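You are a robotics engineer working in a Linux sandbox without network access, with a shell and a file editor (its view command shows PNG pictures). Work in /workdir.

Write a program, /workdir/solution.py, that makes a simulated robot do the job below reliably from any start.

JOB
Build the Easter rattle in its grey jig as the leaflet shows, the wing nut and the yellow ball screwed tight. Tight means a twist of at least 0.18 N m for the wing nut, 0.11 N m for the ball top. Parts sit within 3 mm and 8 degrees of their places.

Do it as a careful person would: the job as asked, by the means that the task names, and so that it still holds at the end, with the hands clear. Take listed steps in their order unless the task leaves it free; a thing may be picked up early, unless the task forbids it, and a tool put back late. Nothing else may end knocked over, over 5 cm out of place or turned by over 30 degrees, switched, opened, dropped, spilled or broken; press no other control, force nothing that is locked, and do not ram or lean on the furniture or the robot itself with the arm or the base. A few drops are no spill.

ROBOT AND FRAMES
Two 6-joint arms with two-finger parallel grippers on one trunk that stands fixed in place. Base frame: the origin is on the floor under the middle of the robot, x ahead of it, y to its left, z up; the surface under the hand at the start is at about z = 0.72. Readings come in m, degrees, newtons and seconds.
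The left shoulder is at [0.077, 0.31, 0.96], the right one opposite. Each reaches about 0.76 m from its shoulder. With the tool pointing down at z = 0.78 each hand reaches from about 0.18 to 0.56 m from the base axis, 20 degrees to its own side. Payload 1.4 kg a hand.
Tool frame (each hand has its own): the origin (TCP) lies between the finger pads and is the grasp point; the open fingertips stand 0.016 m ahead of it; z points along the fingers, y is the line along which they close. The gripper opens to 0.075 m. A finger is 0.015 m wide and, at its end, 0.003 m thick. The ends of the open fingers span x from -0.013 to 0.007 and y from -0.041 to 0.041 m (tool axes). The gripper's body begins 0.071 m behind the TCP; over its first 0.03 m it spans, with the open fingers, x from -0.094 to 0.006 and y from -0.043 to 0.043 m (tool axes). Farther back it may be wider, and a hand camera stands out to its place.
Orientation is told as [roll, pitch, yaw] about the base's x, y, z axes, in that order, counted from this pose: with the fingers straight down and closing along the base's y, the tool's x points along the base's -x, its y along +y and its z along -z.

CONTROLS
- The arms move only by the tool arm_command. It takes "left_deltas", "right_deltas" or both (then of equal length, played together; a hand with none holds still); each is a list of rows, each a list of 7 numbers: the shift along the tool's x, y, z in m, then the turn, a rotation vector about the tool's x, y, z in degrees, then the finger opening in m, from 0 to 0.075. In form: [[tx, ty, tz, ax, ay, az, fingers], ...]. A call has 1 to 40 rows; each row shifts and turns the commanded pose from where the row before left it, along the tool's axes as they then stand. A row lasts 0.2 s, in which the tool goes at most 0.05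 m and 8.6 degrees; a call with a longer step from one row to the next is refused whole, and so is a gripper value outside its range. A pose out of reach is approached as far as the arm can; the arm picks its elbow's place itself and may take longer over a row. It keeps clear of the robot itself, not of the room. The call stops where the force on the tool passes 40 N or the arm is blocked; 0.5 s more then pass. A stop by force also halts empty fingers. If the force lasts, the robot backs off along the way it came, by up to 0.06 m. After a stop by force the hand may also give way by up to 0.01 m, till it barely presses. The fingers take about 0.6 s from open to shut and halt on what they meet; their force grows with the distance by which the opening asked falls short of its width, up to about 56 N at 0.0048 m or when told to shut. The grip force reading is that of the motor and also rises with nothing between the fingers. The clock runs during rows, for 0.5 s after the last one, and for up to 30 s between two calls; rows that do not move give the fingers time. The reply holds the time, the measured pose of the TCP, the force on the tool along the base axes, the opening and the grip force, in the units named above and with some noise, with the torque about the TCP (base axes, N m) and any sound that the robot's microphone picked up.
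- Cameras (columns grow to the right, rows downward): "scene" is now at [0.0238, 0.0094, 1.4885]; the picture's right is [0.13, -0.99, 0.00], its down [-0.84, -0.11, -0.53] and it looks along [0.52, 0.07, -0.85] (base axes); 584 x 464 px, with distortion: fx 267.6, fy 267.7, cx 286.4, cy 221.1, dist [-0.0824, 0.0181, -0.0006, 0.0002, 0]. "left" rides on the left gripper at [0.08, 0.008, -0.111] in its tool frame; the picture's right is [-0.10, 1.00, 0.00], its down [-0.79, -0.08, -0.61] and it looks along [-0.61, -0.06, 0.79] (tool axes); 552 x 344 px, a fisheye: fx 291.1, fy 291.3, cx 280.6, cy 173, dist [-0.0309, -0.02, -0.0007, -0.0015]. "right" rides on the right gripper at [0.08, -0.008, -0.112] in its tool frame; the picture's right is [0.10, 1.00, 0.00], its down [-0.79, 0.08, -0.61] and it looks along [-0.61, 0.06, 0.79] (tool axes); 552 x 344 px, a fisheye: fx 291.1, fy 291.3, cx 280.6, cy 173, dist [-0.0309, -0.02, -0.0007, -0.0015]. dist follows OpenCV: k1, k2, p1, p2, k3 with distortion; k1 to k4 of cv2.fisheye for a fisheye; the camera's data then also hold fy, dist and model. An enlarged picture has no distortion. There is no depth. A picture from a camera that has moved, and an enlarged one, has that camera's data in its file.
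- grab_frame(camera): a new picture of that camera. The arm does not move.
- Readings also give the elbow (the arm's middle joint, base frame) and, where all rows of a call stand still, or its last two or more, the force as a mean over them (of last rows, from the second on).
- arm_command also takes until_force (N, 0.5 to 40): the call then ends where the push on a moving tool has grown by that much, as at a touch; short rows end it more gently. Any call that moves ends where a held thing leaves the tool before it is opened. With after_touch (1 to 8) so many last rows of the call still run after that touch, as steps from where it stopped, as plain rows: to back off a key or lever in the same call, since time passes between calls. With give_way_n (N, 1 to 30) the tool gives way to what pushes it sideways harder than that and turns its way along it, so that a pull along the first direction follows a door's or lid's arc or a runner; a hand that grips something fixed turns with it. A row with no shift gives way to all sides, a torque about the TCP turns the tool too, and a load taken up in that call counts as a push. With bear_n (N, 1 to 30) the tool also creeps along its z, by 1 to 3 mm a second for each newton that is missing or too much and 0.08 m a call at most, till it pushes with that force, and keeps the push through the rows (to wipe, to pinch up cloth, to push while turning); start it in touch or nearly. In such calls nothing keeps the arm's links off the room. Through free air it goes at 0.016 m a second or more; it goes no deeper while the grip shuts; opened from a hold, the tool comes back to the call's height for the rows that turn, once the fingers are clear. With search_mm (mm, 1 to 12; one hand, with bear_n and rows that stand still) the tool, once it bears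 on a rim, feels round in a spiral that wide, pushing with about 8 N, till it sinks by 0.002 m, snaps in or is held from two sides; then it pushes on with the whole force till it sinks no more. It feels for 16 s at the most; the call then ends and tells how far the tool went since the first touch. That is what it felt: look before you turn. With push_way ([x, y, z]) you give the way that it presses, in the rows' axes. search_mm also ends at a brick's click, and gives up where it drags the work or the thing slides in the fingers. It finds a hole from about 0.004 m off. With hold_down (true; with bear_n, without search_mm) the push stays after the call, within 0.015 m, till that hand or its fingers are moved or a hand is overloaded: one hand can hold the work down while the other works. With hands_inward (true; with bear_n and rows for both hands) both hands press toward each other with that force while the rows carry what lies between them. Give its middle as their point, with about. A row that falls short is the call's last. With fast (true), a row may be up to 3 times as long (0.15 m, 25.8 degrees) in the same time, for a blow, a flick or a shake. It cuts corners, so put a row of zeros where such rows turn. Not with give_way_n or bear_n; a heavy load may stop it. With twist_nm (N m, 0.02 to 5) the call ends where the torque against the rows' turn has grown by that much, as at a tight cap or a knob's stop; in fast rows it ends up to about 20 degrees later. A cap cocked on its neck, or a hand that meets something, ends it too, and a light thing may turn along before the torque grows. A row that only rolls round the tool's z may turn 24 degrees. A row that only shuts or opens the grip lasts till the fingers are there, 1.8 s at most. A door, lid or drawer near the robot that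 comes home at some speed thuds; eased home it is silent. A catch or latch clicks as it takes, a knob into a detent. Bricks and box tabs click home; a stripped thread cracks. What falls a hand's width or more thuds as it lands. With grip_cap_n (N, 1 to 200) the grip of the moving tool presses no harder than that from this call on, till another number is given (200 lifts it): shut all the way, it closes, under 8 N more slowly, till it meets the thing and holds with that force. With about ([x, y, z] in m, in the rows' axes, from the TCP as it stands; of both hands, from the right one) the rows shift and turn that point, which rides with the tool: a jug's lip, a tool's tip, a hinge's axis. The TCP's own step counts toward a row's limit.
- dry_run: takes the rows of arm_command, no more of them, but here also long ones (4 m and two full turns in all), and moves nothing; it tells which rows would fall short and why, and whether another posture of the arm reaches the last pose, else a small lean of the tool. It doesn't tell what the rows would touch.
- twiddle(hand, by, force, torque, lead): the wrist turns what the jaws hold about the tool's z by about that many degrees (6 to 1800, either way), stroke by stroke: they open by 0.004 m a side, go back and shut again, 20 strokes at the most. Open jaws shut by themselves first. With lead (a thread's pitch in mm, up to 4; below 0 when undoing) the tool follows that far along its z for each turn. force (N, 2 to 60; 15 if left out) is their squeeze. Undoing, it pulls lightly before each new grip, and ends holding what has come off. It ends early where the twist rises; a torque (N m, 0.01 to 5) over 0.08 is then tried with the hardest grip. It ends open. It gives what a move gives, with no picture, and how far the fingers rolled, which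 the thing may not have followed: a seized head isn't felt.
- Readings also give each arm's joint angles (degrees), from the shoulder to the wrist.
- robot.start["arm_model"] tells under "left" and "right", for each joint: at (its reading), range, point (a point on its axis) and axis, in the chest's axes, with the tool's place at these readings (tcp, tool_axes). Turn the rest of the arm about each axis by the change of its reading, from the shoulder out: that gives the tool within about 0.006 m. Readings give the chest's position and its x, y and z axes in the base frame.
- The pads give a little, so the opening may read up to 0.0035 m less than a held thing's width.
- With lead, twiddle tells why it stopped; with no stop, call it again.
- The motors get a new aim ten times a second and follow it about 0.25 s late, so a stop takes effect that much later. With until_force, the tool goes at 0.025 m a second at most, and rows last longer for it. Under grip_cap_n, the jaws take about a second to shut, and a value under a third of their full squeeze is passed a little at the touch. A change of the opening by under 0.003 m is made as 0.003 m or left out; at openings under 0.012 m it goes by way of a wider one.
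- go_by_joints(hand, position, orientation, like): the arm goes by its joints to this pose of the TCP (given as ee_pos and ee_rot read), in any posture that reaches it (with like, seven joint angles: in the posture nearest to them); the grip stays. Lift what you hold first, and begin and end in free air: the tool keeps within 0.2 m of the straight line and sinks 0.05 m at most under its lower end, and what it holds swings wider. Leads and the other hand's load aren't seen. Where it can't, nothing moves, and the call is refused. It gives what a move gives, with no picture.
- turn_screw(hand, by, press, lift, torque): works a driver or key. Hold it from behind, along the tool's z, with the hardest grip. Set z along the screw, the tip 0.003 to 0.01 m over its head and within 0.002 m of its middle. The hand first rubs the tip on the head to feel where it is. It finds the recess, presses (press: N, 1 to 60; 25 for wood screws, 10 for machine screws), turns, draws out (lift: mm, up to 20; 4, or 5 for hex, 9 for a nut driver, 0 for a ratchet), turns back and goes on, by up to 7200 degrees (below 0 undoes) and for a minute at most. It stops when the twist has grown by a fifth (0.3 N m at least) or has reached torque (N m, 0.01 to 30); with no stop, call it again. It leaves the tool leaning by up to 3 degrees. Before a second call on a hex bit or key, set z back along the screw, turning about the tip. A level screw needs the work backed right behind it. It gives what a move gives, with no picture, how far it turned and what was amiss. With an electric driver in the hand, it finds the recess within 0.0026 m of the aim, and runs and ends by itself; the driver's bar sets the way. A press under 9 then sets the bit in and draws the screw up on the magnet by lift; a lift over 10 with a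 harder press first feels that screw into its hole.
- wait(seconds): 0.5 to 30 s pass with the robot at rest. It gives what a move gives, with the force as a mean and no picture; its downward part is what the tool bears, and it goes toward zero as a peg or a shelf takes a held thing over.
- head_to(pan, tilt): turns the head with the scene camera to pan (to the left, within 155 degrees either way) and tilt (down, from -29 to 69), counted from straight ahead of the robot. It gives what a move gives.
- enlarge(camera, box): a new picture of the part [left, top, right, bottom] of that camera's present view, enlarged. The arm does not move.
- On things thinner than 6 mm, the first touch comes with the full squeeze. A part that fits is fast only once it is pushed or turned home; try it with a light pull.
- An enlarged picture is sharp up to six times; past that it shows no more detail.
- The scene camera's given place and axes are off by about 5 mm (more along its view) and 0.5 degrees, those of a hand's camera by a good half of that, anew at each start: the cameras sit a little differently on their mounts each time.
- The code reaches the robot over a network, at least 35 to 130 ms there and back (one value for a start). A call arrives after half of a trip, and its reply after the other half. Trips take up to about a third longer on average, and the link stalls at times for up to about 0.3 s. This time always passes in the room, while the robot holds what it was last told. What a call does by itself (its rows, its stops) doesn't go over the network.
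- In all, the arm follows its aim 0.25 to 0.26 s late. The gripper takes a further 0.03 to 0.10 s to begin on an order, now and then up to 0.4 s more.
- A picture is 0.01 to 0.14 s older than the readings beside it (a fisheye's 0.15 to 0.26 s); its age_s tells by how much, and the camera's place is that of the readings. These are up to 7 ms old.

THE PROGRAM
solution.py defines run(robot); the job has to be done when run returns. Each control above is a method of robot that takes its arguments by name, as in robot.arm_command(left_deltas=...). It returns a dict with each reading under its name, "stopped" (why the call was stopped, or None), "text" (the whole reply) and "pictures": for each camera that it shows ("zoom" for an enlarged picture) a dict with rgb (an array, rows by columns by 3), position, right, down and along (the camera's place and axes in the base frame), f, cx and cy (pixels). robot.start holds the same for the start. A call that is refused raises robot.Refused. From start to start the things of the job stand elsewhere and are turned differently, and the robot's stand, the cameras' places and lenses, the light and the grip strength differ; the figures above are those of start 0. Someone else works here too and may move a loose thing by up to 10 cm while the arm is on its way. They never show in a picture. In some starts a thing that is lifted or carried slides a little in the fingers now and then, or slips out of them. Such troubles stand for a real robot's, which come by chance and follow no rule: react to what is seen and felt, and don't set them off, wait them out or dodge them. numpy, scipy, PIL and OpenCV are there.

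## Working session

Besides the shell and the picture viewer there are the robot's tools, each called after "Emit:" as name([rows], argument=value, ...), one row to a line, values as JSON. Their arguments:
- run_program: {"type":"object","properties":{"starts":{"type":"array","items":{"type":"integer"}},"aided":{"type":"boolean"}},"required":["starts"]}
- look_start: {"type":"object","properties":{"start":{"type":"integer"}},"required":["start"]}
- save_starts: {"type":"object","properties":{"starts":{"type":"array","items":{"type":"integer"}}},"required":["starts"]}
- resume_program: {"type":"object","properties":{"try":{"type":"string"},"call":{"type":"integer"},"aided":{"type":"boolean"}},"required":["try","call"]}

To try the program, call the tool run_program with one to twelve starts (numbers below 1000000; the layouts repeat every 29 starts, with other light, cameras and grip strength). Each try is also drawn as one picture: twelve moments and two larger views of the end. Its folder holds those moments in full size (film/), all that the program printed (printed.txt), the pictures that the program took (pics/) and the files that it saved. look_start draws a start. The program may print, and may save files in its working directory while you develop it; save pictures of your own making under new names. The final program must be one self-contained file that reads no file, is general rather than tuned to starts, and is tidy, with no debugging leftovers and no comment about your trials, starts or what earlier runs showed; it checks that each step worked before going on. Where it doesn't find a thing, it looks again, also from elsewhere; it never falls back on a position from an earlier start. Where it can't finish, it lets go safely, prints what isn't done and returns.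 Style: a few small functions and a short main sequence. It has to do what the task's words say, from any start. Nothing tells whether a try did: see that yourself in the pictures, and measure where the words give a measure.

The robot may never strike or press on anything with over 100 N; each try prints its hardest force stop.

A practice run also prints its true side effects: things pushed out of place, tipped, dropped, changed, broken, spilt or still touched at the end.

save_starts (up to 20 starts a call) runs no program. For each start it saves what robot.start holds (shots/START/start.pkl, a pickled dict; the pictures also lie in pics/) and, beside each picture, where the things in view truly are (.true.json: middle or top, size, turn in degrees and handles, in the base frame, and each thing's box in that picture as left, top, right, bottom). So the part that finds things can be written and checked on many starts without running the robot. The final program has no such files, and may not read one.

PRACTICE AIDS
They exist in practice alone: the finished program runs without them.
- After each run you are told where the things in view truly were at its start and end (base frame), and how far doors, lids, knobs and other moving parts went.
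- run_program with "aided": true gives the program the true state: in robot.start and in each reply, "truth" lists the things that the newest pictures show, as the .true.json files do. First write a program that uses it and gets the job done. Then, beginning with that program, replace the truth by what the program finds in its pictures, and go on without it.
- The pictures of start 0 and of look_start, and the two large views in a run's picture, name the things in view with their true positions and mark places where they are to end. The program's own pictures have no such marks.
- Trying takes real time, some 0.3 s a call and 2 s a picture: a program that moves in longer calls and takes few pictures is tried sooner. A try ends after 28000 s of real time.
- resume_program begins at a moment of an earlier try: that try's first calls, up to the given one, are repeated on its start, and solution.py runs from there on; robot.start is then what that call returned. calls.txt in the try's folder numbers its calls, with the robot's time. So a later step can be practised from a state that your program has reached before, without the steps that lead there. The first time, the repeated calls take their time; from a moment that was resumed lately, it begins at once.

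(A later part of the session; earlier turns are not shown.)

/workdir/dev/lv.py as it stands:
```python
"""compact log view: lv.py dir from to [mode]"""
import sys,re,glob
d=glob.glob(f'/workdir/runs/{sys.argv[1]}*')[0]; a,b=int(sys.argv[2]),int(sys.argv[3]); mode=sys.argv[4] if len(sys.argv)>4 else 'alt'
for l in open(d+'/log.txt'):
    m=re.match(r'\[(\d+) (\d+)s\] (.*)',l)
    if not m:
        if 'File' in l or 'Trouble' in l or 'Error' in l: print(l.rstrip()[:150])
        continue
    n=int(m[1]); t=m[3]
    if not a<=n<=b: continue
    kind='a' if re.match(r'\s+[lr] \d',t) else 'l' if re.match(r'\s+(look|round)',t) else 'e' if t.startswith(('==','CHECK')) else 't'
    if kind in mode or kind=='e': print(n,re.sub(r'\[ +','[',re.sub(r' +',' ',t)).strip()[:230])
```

Emit:
run_program(starts=[31,35,36,37], aided=true)

```text
start 31: the program ran to its end; ended at 278 s after 166 calls; force stops 0; side effects: none; picture: runs/032_start31/film.png
truly, at the start (base frame, m): rattle handle middle [0.379, -0.185, 0.789], turned -84.0 degrees; plain cheek middle [0.576, 0.224, 0.756], turned -47.0 degrees; cog wheel middle [0.335, 0.093, 0.732], turned 11.0 degrees; slotted end block middle [0.348, -0.05, 0.733], turned 142.0 degrees; wooden reed middle [0.4, -0.278, 0.753], turned -84.0 degrees; painted cheek middle [0.428, 0.202, 0.738], turned -83.0 degrees; wing nut middle [0.333, 0.219, 0.727], turned -117.0 degrees; ball top middle [0.617, -0.058, 0.734], turned 3.0 degrees; rattle parts block middle [0.366, -0.247, 0.735], turned -84.0 degrees; cheek rest middle [0.473, 0.208, 0.727], turned -83.0 degrees
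truly, at the end (base frame, m): rattle handle middle [0.379, -0.185, 0.789], turned -84.0 degrees; plain cheek middle [0.61, 0.256, 0.747], turned -59.0 degrees; cog wheel middle [0.335, 0.093, 0.732], turned 11.0 degrees; slotted end block middle [0.348, -0.05, 0.733], turned 142.0 degrees; wooden reed middle [0.4, -0.278, 0.753], turned -84.0 degrees; painted cheek middle [0.428, 0.202, 0.738], turned -83.0 degrees; wing nut middle [0.513, -0.351, 0.729], turned 105.0 degrees; ball top middle [0.617, -0.058, 0.734], turned 3.0 degrees; rooster body middle [0.437, -0.595, 0.746], turned -90.0 degrees; rattle parts block middle [0.366, -0.247, 0.735], turned -84.0 degrees; axle block middle [0.44, -0.74, 0.741], turned -90.0 degrees; cart wheel middle [0.56, -0.52, 0.769], turned -90.0 degrees; cart wheel middle [0.56, -0.585, 0.769], turned -90.0 degrees; linchpin middle [0.56, -0.645, 0.746], turned -90.0 degrees; wheel parts block middle [0.56, -0.635, 0.731], turned -90.0 degrees
Not done: handle, plain, cog, block, reed, painted, nut, ball
real 426s cpu 67s

start 35: the program ran to its end; ended at 422 s after 253 calls; force stops 0; side effects: none; picture: runs/032_start35/film.png
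truly, at the start (base frame, m): rattle handle middle [0.498, -0.207, 0.789], turned -92.0 degrees; plain cheek middle [0.548, 0.256, 0.751], turned -106.0 degrees; cog wheel middle [0.433, 0.202, 0.732], turned 26.0 degrees; slotted end block middle [0.376, 0.072, 0.733], turned 109.0 degrees; wooden reed middle [0.506, -0.302, 0.753], turned -92.0 degrees; painted cheek middle [0.354, 0.349, 0.738], turned -79.0 degrees; wing nut middle [0.632, -0.001, 0.727], turned -79.0 degrees; ball top middle [0.324, 0.168, 0.734], turned 170.0 degrees; rattle parts block middle [0.477, -0.266, 0.735], turned -92.0 degrees; cheek rest middle [0.398, 0.358, 0.727], turned -79.0 degrees; cart wheel middle [0.56, -0.47, 0.769], turned -90.0 degrees; rooster body middle [0.437, -0.545, 0.746], turned -90.0 degrees; cart wheel middle [0.56, -0.535, 0.769], turned -90.0 degrees
truly, at the end (base frame, m): rattle handle middle [0.498, -0.207, 0.789], turned -92.0 degrees; plain cheek middle [0.534, 0.402, 0.732], turned 99.0 degrees; cog wheel middle [0.433, 0.202, 0.732], turned 26.0 degrees; slotted end block middle [0.376, 0.072, 0.733], turned 109.0 degrees; wooden reed middle [0.385, -0.122, 0.732], turned -114.0 degrees; painted cheek middle [0.354, 0.349, 0.738], turned -79.0 degrees; wing nut middle [0.632, -0.001, 0.727], turned -79.0 degrees; ball top middle [0.324, 0.168, 0.734], turned 170.0 degrees; rooster body middle [0.437, -0.545, 0.746], turned -90.0 degrees; cheek rest middle [0.398, 0.358, 0.727], turned -79.0 degrees; axle block middle [0.44, -0.69, 0.741], turned -90.0 degrees; cart wheel middle [0.56, -0.47, 0.769], turned -90.0 degrees; cart wheel middle [0.56, -0.535, 0.769], turned -90.0 degrees; rattle parts block middle [0.477, -0.266, 0.735], turned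 -92.0 degrees; linchpin middle [0.56, -0.595, 0.746], turned -90.0 degrees; wheel parts block middle [0.56, -0.585, 0.731], turned -90.0 degrees
Not done: handle, plain, cog, block, reed, painted, nut, ball
real 652s cpu 82s

start 36: the program ran to its end; ended at 371 s after 218 calls; force stops 0; side effects: none; picture: runs/032_start36/film.png
truly, at the start (base frame, m): rattle handle middle [0.405, -0.107, 0.789], turned -97.0 degrees; plain cheek middle [0.54, 0.39, 0.756], turned 27.0 degrees; cog wheel middle [0.379, -0.002, 0.732], turned 46.0 degrees; slotted end block middle [0.483, 0.271, 0.733], turned 2.0 degrees; wooden reed middle [0.402, -0.202, 0.753], turned -97.0 degrees; painted cheek middle [0.387, 0.42, 0.738], turned -99.0 degrees; wing nut middle [0.338, 0.211, 0.727], turned 41.0 degrees; ball top middle [0.586, -0.09, 0.734], turned 65.0 degrees; rattle parts block middle [0.377, -0.164, 0.735], turned -97.0 degrees; cheek rest middle [0.431, 0.413, 0.727], turned -99.0 degrees
truly, at the end (base frame, m): rattle handle middle [0.404, -0.107, 0.789], turned -97.0 degrees; plain cheek middle [0.52, -0.291, 0.747], turned -139.0 degrees; cog wheel middle [0.379, -0.002, 0.732], turned 46.0 degrees; slotted end block middle [0.482, 0.27, 0.733], turned 1.0 degrees; wooden reed middle [0.392, -0.2, 0.751], turned -117.0 degrees; painted cheek middle [0.387, 0.42, 0.738], turned -99.0 degrees; wing nut middle [0.391, 0.169, 0.729], turned -91.0 degrees; ball top middle [0.586, -0.09, 0.734], turned 65.0 degrees; rooster body middle [0.437, -0.545, 0.746], turned -90.0 degrees; cheek rest middle [0.431, 0.413, 0.727], turned -99.0 degrees; axle block middle [0.44, -0.69, 0.741], turned -90.0 degrees; cart wheel middle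 [0.56, -0.47, 0.769], turned -90.0 degrees; cart wheel middle [0.56, -0.535, 0.769], turned -90.0 degrees; linchpin middle [0.56, -0.595, 0.746], turned -90.0 degrees; wheel parts block middle [0.56, -0.585, 0.731], turned -90.0 degrees; rattle parts block middle [0.377, -0.164, 0.735], turned -97.0 degrees
Not done: handle, plain, cog, block, reed, painted, nut, ball
real 561s cpu 78s

start 37: the program ran to its end; ended at 376 s after 235 calls; force stops 0; side effects: none; picture: runs/032_start37/film.png
truly, at the start (base frame, m): rattle handle middle [0.494, -0.077, 0.789], turned -92.0 degrees; plain cheek middle [0.535, 0.491, 0.751], turned 1.0 degrees; cog wheel middle [0.521, 0.354, 0.732], turned -26.0 degrees; slotted end block middle [0.414, 0.267, 0.733], turned -87.0 degrees; wooden reed middle [0.501, -0.173, 0.753], turned -92.0 degrees; painted cheek middle [0.392, 0.506, 0.738], turned -93.0 degrees; wing nut middle [0.439, 0.2, 0.727], turned -159.0 degrees; ball top middle [0.666, 0.14, 0.734], turned -133.0 degrees; rattle parts block middle [0.472, -0.137, 0.735], turned -92.0 degrees; cheek rest middle [0.437, 0.504, 0.727], turned -93.0 degrees
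truly, at the end (base frame, m): rattle handle middle [0.494, -0.077, 0.789], turned -92.0 degrees; plain cheek middle [0.526, 0.52, 0.751], turned 6.0 degrees; cog wheel middle [0.521, 0.354, 0.732], turned -26.0 degrees; slotted end block middle [0.414, 0.267, 0.733], turned -87.0 degrees; wooden reed middle [0.423, 0.076, 0.732], turned 78.0 degrees; painted cheek middle [0.392, 0.506, 0.738], turned -93.0 degrees; wing nut middle [0.435, 0.19, 0.729], turned -163.0 degrees; ball top middle [0.666, 0.14, 0.734], turned -133.0 degrees; rooster body middle [0.487, -0.445, 0.746], turned -90.0 degrees; cheek rest middle [0.437, 0.504, 0.727], turned -93.0 degrees; axle block middle [0.49, -0.59, 0.741], turned -90.0 degrees; cart wheel middle [0.61, -0.435, 0.769], turned -90.0 degrees; linchpin middle [0.61, -0.495, 0.746], turned -90.0 degrees; linchpin middle [0.61, -0.545, 0.746], turned -90.0 degrees; cart wheel middle [0.61, -0.37, 0.769], turned -90.0 degrees; drawbar grip middle [0.61, -0.595, 0.755], turned -90.0 degrees
Not done: handle, plain, cog, block, reed, painted, nut, ball
real 602s cpu 79s
```

```bash
cd /workdir/runs; for d in 032_start*; do echo $d; grep -E "RESULT|HANDED|TROUBLE|LEGS|== scout|Error" $d/log.txt | tr -s ' ' | sed -E 's/array//g' | cut -c1-140; done
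```

```text
032_start31
[45 72s] == scout reed
[45 72s] RESULT reed (([ 406.9, -269.5, 754. ]), ([ -0., 0., 100.])) true [0.4, -0.278, 0.753] -84.0 0
[72 110s] == scout nut
[72 110s] RESULT nut (([315.3, 236.6, 725.8]), ([ -0., 88., -48.])) true [0.313, 0.229, 0.726] -115.0 120
[72 110s] LEGS 1 False
[97 151s] RESULT nut (([375.5, 146.6, 727.5]), ([ -0., 100., -0.])) true [0.372, 0.142, 0.727] -67.0 90
[97 151s] LEGS 1 False
[105 172s] RESULT nut (([374.4, 149.3, 727. ]), ([30., 95., 1.])) true [0.372, 0.142, 0.727] -67.0 90
[105 172s] LEGS 1 False
[132 214s] RESULT nut (([ 518.6, -348.8, 729. ]), ([ 0., 0., 100.])) true [0.513, -0.351, 0.729] 105.0 0
[164 262s] == scout plain
[164 262s] RESULT plain (([608.8, 265.1, 749.5]), ([ -1., 1., 100.])) true [0.61, 0.256, 0.747] -59.0 0
032_start35
[44 73s] == scout reed
[44 73s] RESULT reed (([ 548. , -296.6, 722.2]), ([ 3., 100., 0.])) true [0.547, -0.305, 0.721] -89.0 90
[44 73s] LEGS 2 True
[79 138s] HANDED [371.2 -38.1 997.7] true [0.37, -0.045, 0.996] -3.0 133
[107 174s] RESULT reed (([ 385.7, -115.7, 732. ]), ([ 0., 0., 100.])) true [0.385, -0.122, 0.732] -114.0 180
[142 228s] == scout plain
[142 228s] RESULT plain (([540.6, 314.4, 731.9]), ([ -2., 94., -33.])) true [0.538, 0.305, 0.732] -126.0 110
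[142 228s] LEGS 1 False
[165 278s] RESULT plain (([593.7, 384.7, 732.5]), ([ -0., 94., -34.])) true [0.602, 0.381, 0.732] 118.0 110
[165 278s] LEGS 1 False
[193 319s] RESULT plain (([569.2, 390.7, 732.5]), ([ -0., 94., -34.])) true [0.568, 0.384, 0.732] 118.0 110
[193 319s] LEGS 1 False
[216 356s] RESULT plain (([572.1, 403.7, 732.4]), ([ -0., 94., -34.])) true [0.581, 0.4, 0.732] 115.0 110
[216 356s] LEGS 1 False
[244 398s] == scout plain 
032_start36
[45 72s] == scout reed
[45 72s] RESULT reed (([ 385.9, -200.5, 752.8]), ([ -0., 100., 1.])) true [0.392, -0.2, 0.751] -117.0 90
[45 72s] LEGS 2 True
[50 87s] RESULT reed (([ 386.1, -200.4, 753. ]), ([ -1., 100., 1.])) true [0.392, -0.2, 0.751] -117.0 90
[50 87s] LEGS 2 True
[55 96s] RESULT reed (([ 386.3, -200.9, 752.9]), ([ -1., 100., 1.])) true [0.392, -0.2, 0.751] -117.0 90
[55 96s] LEGS 2 True
[60 106s] RESULT reed (([ 386.4, -201. , 753. ]), ([ -1., 100., 0.])) true [0.392, -0.2, 0.751] -117.0 90
[60 106s] LEGS 2 True
[95 154s] == scout nut
[95 154s] RESULT nut (([332.8, 213.3, 726.4]), ([-32., 95., 1.])) true [0.34, 0.213, 0.727] 46.0 90
[95 154s] LEGS 1 False
[118 192s] == scout nut 
[126 218s] RESULT nut (([384.8, 170.1, 729. ]), ([ 2., -1., 100.])) true [0.391, 0.169, 0.729] -91.0 0
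[160 267s] == scout plain
[160 267s] RESULT plain (([585.6, 308. , 744. ]), ([-15., 92., -36.])) true [0.591, 0.305, 0.745] 41.0 111
[160 267s] LEGS 2 True
[193 338s] HANDED [ 402.1 35.6 1014.8] true [0.406, 0.035, 1.012] -120.0 112
[216 367s] RESULT plain (([ 514.8, -291.5, 747. ]), ([ -0., -0., 100.])) true [0.52, -0.291, 0.747] -139.0 0
032_start37
[44 75s] == scout reed
[44 75s] RESULT reed (([ 547.9, -179.3, 720.2]), ([ -1., 100., 1.])) true [0.548, -0.174, 0.721] -83.0 90
[44 75s] LEGS 2 True
[80 146s] HANDED [402.4 69.4 929.7] true [0.401, 0.074, 0.929] 150.0 57
[108 178s] RESULT reed (([462.8, 86.9, 722.7]), ([ -0., 100., 2.])) true [0.463, 0.091, 0.721] 112.0 90
[108 178s] LEGS 2 True
[144 240s] HANDED [381. 159.5 967.3] true [0.38, 0.163, 0.965] 169.0 46
[174 276s] RESULT reed (([422.8, 72.4, 732. ]), ([ -0., 0., 100.])) true [0.423, 0.076, 0.732] 78.0 1
[201 316s] == scout nut
[201 316s] RESULT nut (([436.8, 187. , 727.4]), ([ -3., 2., 100.])) true [0.435, 0.19, 0.729] -163.0 0
[233 363s] == scout plain
[233 363s] RESULT plain (([528.9, 519.4, 750.1]), ([ -4., 2., 100.])) true [0.526, 0.52, 0.751] 6.0 3
```

```bash
cd /workdir/dev; export PYTHONPATH=.:$PYTHONPATH; python lv.py 032_start36 45 55 | cut -c1-170; python lv.py 032_start35 107 118 | cut -c1-170; python lv.py 032_start31 97 106 | cut -c1-170
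```

```text
45 search reed 87.7 [0. 1. 0.]
45 look head jig 0.79 0.1/0.1; painted 0.78 0.1/0.1; block 0.86 0.1/0.1; ball 0.93 0.0/0.2; rack 0.90 0.5/0.2; plain 0.74 0.2/0.2; rest 0.65 0.1/0.1; cog 0.71 0.1/0.1; ha
45 == scout reed
45 RESULT reed (array([385.9, -200.5, 752.8]), array([-0., 100., 1.])) true [0.392, -0.2, 0.751] -117.0 90
45 == plan reed
45 LEGS 2 True
45 == pick right reed 1234
46 r 1 at [229.6 -484.2 969.4] lead [-0.1 -0.2 0.1 -0. -0. -0.1] F [-0.3 -0.8 0.3] M [-2. 2. -1.] w48.3 g0
47 r 19 at [404.2 -161. 906.8] lead [1.3 -0.5 -0.4 -0.3 0.1 0.1] F [-1.4 -0.9 -0.2] M [0. -2. 2.] w48.3 g0
48 r 5 at [405. -160.9 831.2] lead [0.2 -0.8 -21.1 -0.4 0.4 0. ] F [2.7 1. 10.4] M [78. -6. 1.] w48.3 g0
49 r 0 at [405. -160.9 831.3] lead [0.2 -0.8 -21.2 -0.4 0.4 0. ] F [2.9 0.8 10. ] M [71. -5. -1.] w48.3 g0
50 round fingers 0.59 0.2/0.2; jig! 0.17 4.0/0.7; jig! 0.17 5.9/0.9; reed 0.94 6.1/0.6; rack 0.99 0.6/0.1; handle! 0.27 2.1/0.8
50 RESULT reed (array([386.1, -200.4, 753. ]), array([-1., 100., 1.])) true [0.392, -0.2, 0.751] -117.0 90
50 == plan reed
50 LEGS 2 True
50 == pick right reed 1236
51 r 4 at [402.6 -159.2 903.9] lead [0.9 0.3 2.2 0.1 -0.3 -0.1] F [-1.4 -0.7 -0.9] M [1. -4. 2.] w48.3 g0
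52 r 9 at [406.3 -160.1 906.5] lead [0.4 0.5 -0.6 -0.3 0.1 -0.1] F [-2. -1.6 -0.1] M [1. -3. 4.] w48.3 g0
53 r 5 at [405.4 -160.1 842.5] lead [1.1 0.4 -29.9 -0.3 -0.1 -0.2] F [3.1 1.2 12.3] M [78. 9. -7.] w48.3 g0
54 r 0 at [405.4 -160.1 842.5] lead [1.1 0.4 -29.9 -0.3 -0.1 -0.2] F [3.7 1.5 12.1] M [73. 11. -7.] w48.3 g0
55 round fingers 0.60 0.1/0.1; jig! 0.15 2.7/0.3; jig! 0.16 3.2/0.4; reed 0.99 2.3/0.2; rack 0.94 1.1/0.2; handle 0.48 1.2/2.2
55 RESULT reed (array([386.3, -200.9, 752.9]), array([-1., 100., 1.])) true [0.392, -0.2, 0.751] -117.0 90
55 == plan reed
55 LEGS 2 True
55 == pick right reed 1233
107 look head jig 0.77 0.1/0.0; painted 0.78 0.0/0.1; block 0.90 0.0/0.0; ball 0.95 0.0/0.1; rack 0.84 0.4/0.0; plain 0.74 0.2/0.0; rest 0.75 0.1/0.1; cog 0.71 0.0/0.0; h
107 RESULT reed (array([385.7, -115.7, 732. ]), array([0., 0., 100.])) true [0.385, -0.122, 0.732] -114.0 180
107 == pick left nut 928
108 l 1 at [190.2 513.5 969.7] lead [0.2 0.6 0.4 0.2 -0. 0. ] F [0.1 -0.3 -0.7] M [2. 0. -4.] w56.5 g0
109 l 21 at [627.8 7.6 895.6] lead [-0.3 -1.4 -0.6 0. 0.2 -0. ] F [0.5 -1. -1.6] M [-2. 0. 2.] w56.5 g0
110 l 4 at [628.3 5. 837. ] lead [-0.6 1.1 -6.1 0.2 0.4 0.2] F [0.5 0.2 1.4] M [1. 0. -1.] w56.5 g0
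111 round fingers 0.66 0.1/0.0
112 l 4 at [627.7 5.4 775.7] lead [-0.2 0.8 -3.2 0. 0.1 0.1] F [0.1 0.7 0.4] M [0. 3. -2.] w44.5 g0
113 look f1014 nut 0.70 9.6/8.7
113 == pick left plain 1179
114 l 6 at [632.4 -1.2 887.9] lead [-0.8 0.8 -2.6 0.2 0.3 0.1] F [-1.5 0.9 -1.6] M [-3. -1. 0.] w64.5 g0
115 l 18 at [551.2 263.9 907.6] lead [-0.5 -0.3 0.3 0. 0. 0.2] F [1.6 -0.9 0.7] M [3. 0. -2.] w64.5 g0
116 l 5 at [552.3 264.1 816.1] lead [-1.6 -0.3 -4.1 0.1 0.6 0.3] F [0.5 -0.7 0.2] M [1. -4. 2.] w64.5 g0
117 round fingers 0.66 0.3/0.1; plain 0.77 2.9/0.7; rest 0.87 2.5/0.4
118 l 3 at [550.9 263.6 779.9] lead [-1.3 -0.2 -3.6 0. 0.5 -0.1] F [0.6 0.4 0.4] M [-1. 5. -1.] w52.5 g0
97 l 2 at [377.7 148.8 768.3] lead [0.6 -0.7 2.4 -0.2 -0.3 0. ] F [0.4 0. -1.2] M [-3. -3. -1.] w44.9 g0
97 RESULT nut (array([375.5, 146.6, 727.5]), array([-0., 100., -0.])) true [0.372, 0.142, 0.727] -67.0 90
97 == plan nut
97 LEGS 1 False
97 == pick right nut 97
98 l 7 at [377.9 149.4 903. ] lead [-0.1 -0.6 3.2 -0. -0.3 0. ] F [0.5 -0.5 -0.7] M [-2. -3. -3.] w44.9 g0
99 l 19 at [195.3 510.7 970.2] lead [0. -0.7 -0.2 0.3 0. 0.1] F [0.4 0.3 0.2] M [-4. 0. 2.] w44.9 g0
100 l 1 at [195.3 510.7 970.2] lead [0. -0.7 -0.2 0.3 0. 0.1] F [0.7 0.8 0.6] M [-2. -1. -1.] w44.9 g0
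101 r 1 at [210.7 -500.6 968.8] lead [-0.1 0.1 0. -0. -0. -0.1] F [-0.5 -0.4 -0.3] M [0. 3. 3.] w56.6 g0
102 r 25 at [367.8 142.5 908.6] lead [0.6 0.8 -1.6 0. -0.2 -0.3] F [-1.7 -2. -0.8] M [0. 0. 2.] w56.6 g0
103 r 5 at [369.8 144.8 827.9] lead [-1.5 -1.6 -3.3 -0.2 -0. -0.2] F [4.1 8.3 -0.5] M [-7. 3. -10.] w56.6 g0
104 r 0 at [369.2 144.7 826.9] lead [-0.9 -1.5 -2.3 -0.1 -0.1 -0.1] F [0.3 0.7 0.7] M [-3. -1. -2.] w56.6 g0
105 round fingers 0.59 0.2/0.1; painted 0.78 10.7/1.6; rest 0.55 0.7/0.3; jig 0.72 1.6/0.2; plain 0.73 0.1/0.1; nut* 0.71(0.49) 3.2/17.6
105 RESULT nut (array([374.4, 149.3, 727. ]), array([30., 95., 1.])) true [0.372, 0.142, 0.727] -67.0 90
105 == plan nut
105 LEGS 1 False
105 == pick right nut 1036
106 r 5 at [372.9 138.2 904.5] lead [0.2 1.5 3.4 0.3 -0.2 -0.1] F [1.1 1.5 -0.2] M [0. -1. 0.] w56.6 g0
```

```bash
cd /workdir; wc -l src/*.py; cat solution.py; cat dev/build.py
```

```text
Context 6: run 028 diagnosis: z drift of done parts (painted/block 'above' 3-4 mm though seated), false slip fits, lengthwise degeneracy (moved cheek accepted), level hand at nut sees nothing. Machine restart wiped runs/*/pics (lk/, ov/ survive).
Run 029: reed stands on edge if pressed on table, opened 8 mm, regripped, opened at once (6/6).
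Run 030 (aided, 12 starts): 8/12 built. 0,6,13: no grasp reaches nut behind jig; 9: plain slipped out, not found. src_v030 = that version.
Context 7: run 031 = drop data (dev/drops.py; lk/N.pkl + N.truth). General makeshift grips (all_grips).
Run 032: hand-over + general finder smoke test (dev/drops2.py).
  291 src/a_geometry.py
  353 src/b_vision.py
  222 src/c_plan.py
  213 src/d_arm.py
  629 src/e_task.py
 1708 total
import sys
sys.path.insert(0,'/workdir/dev')
from drops2 import *
def run(robot): main(robot, steps=0, hook=hook)
import glob
open('/workdir/dev/rattle.py','w').write(''.join(open(f).read() for f in sorted(glob.glob('/workdir/src/[a-z]_*.py'))))
```

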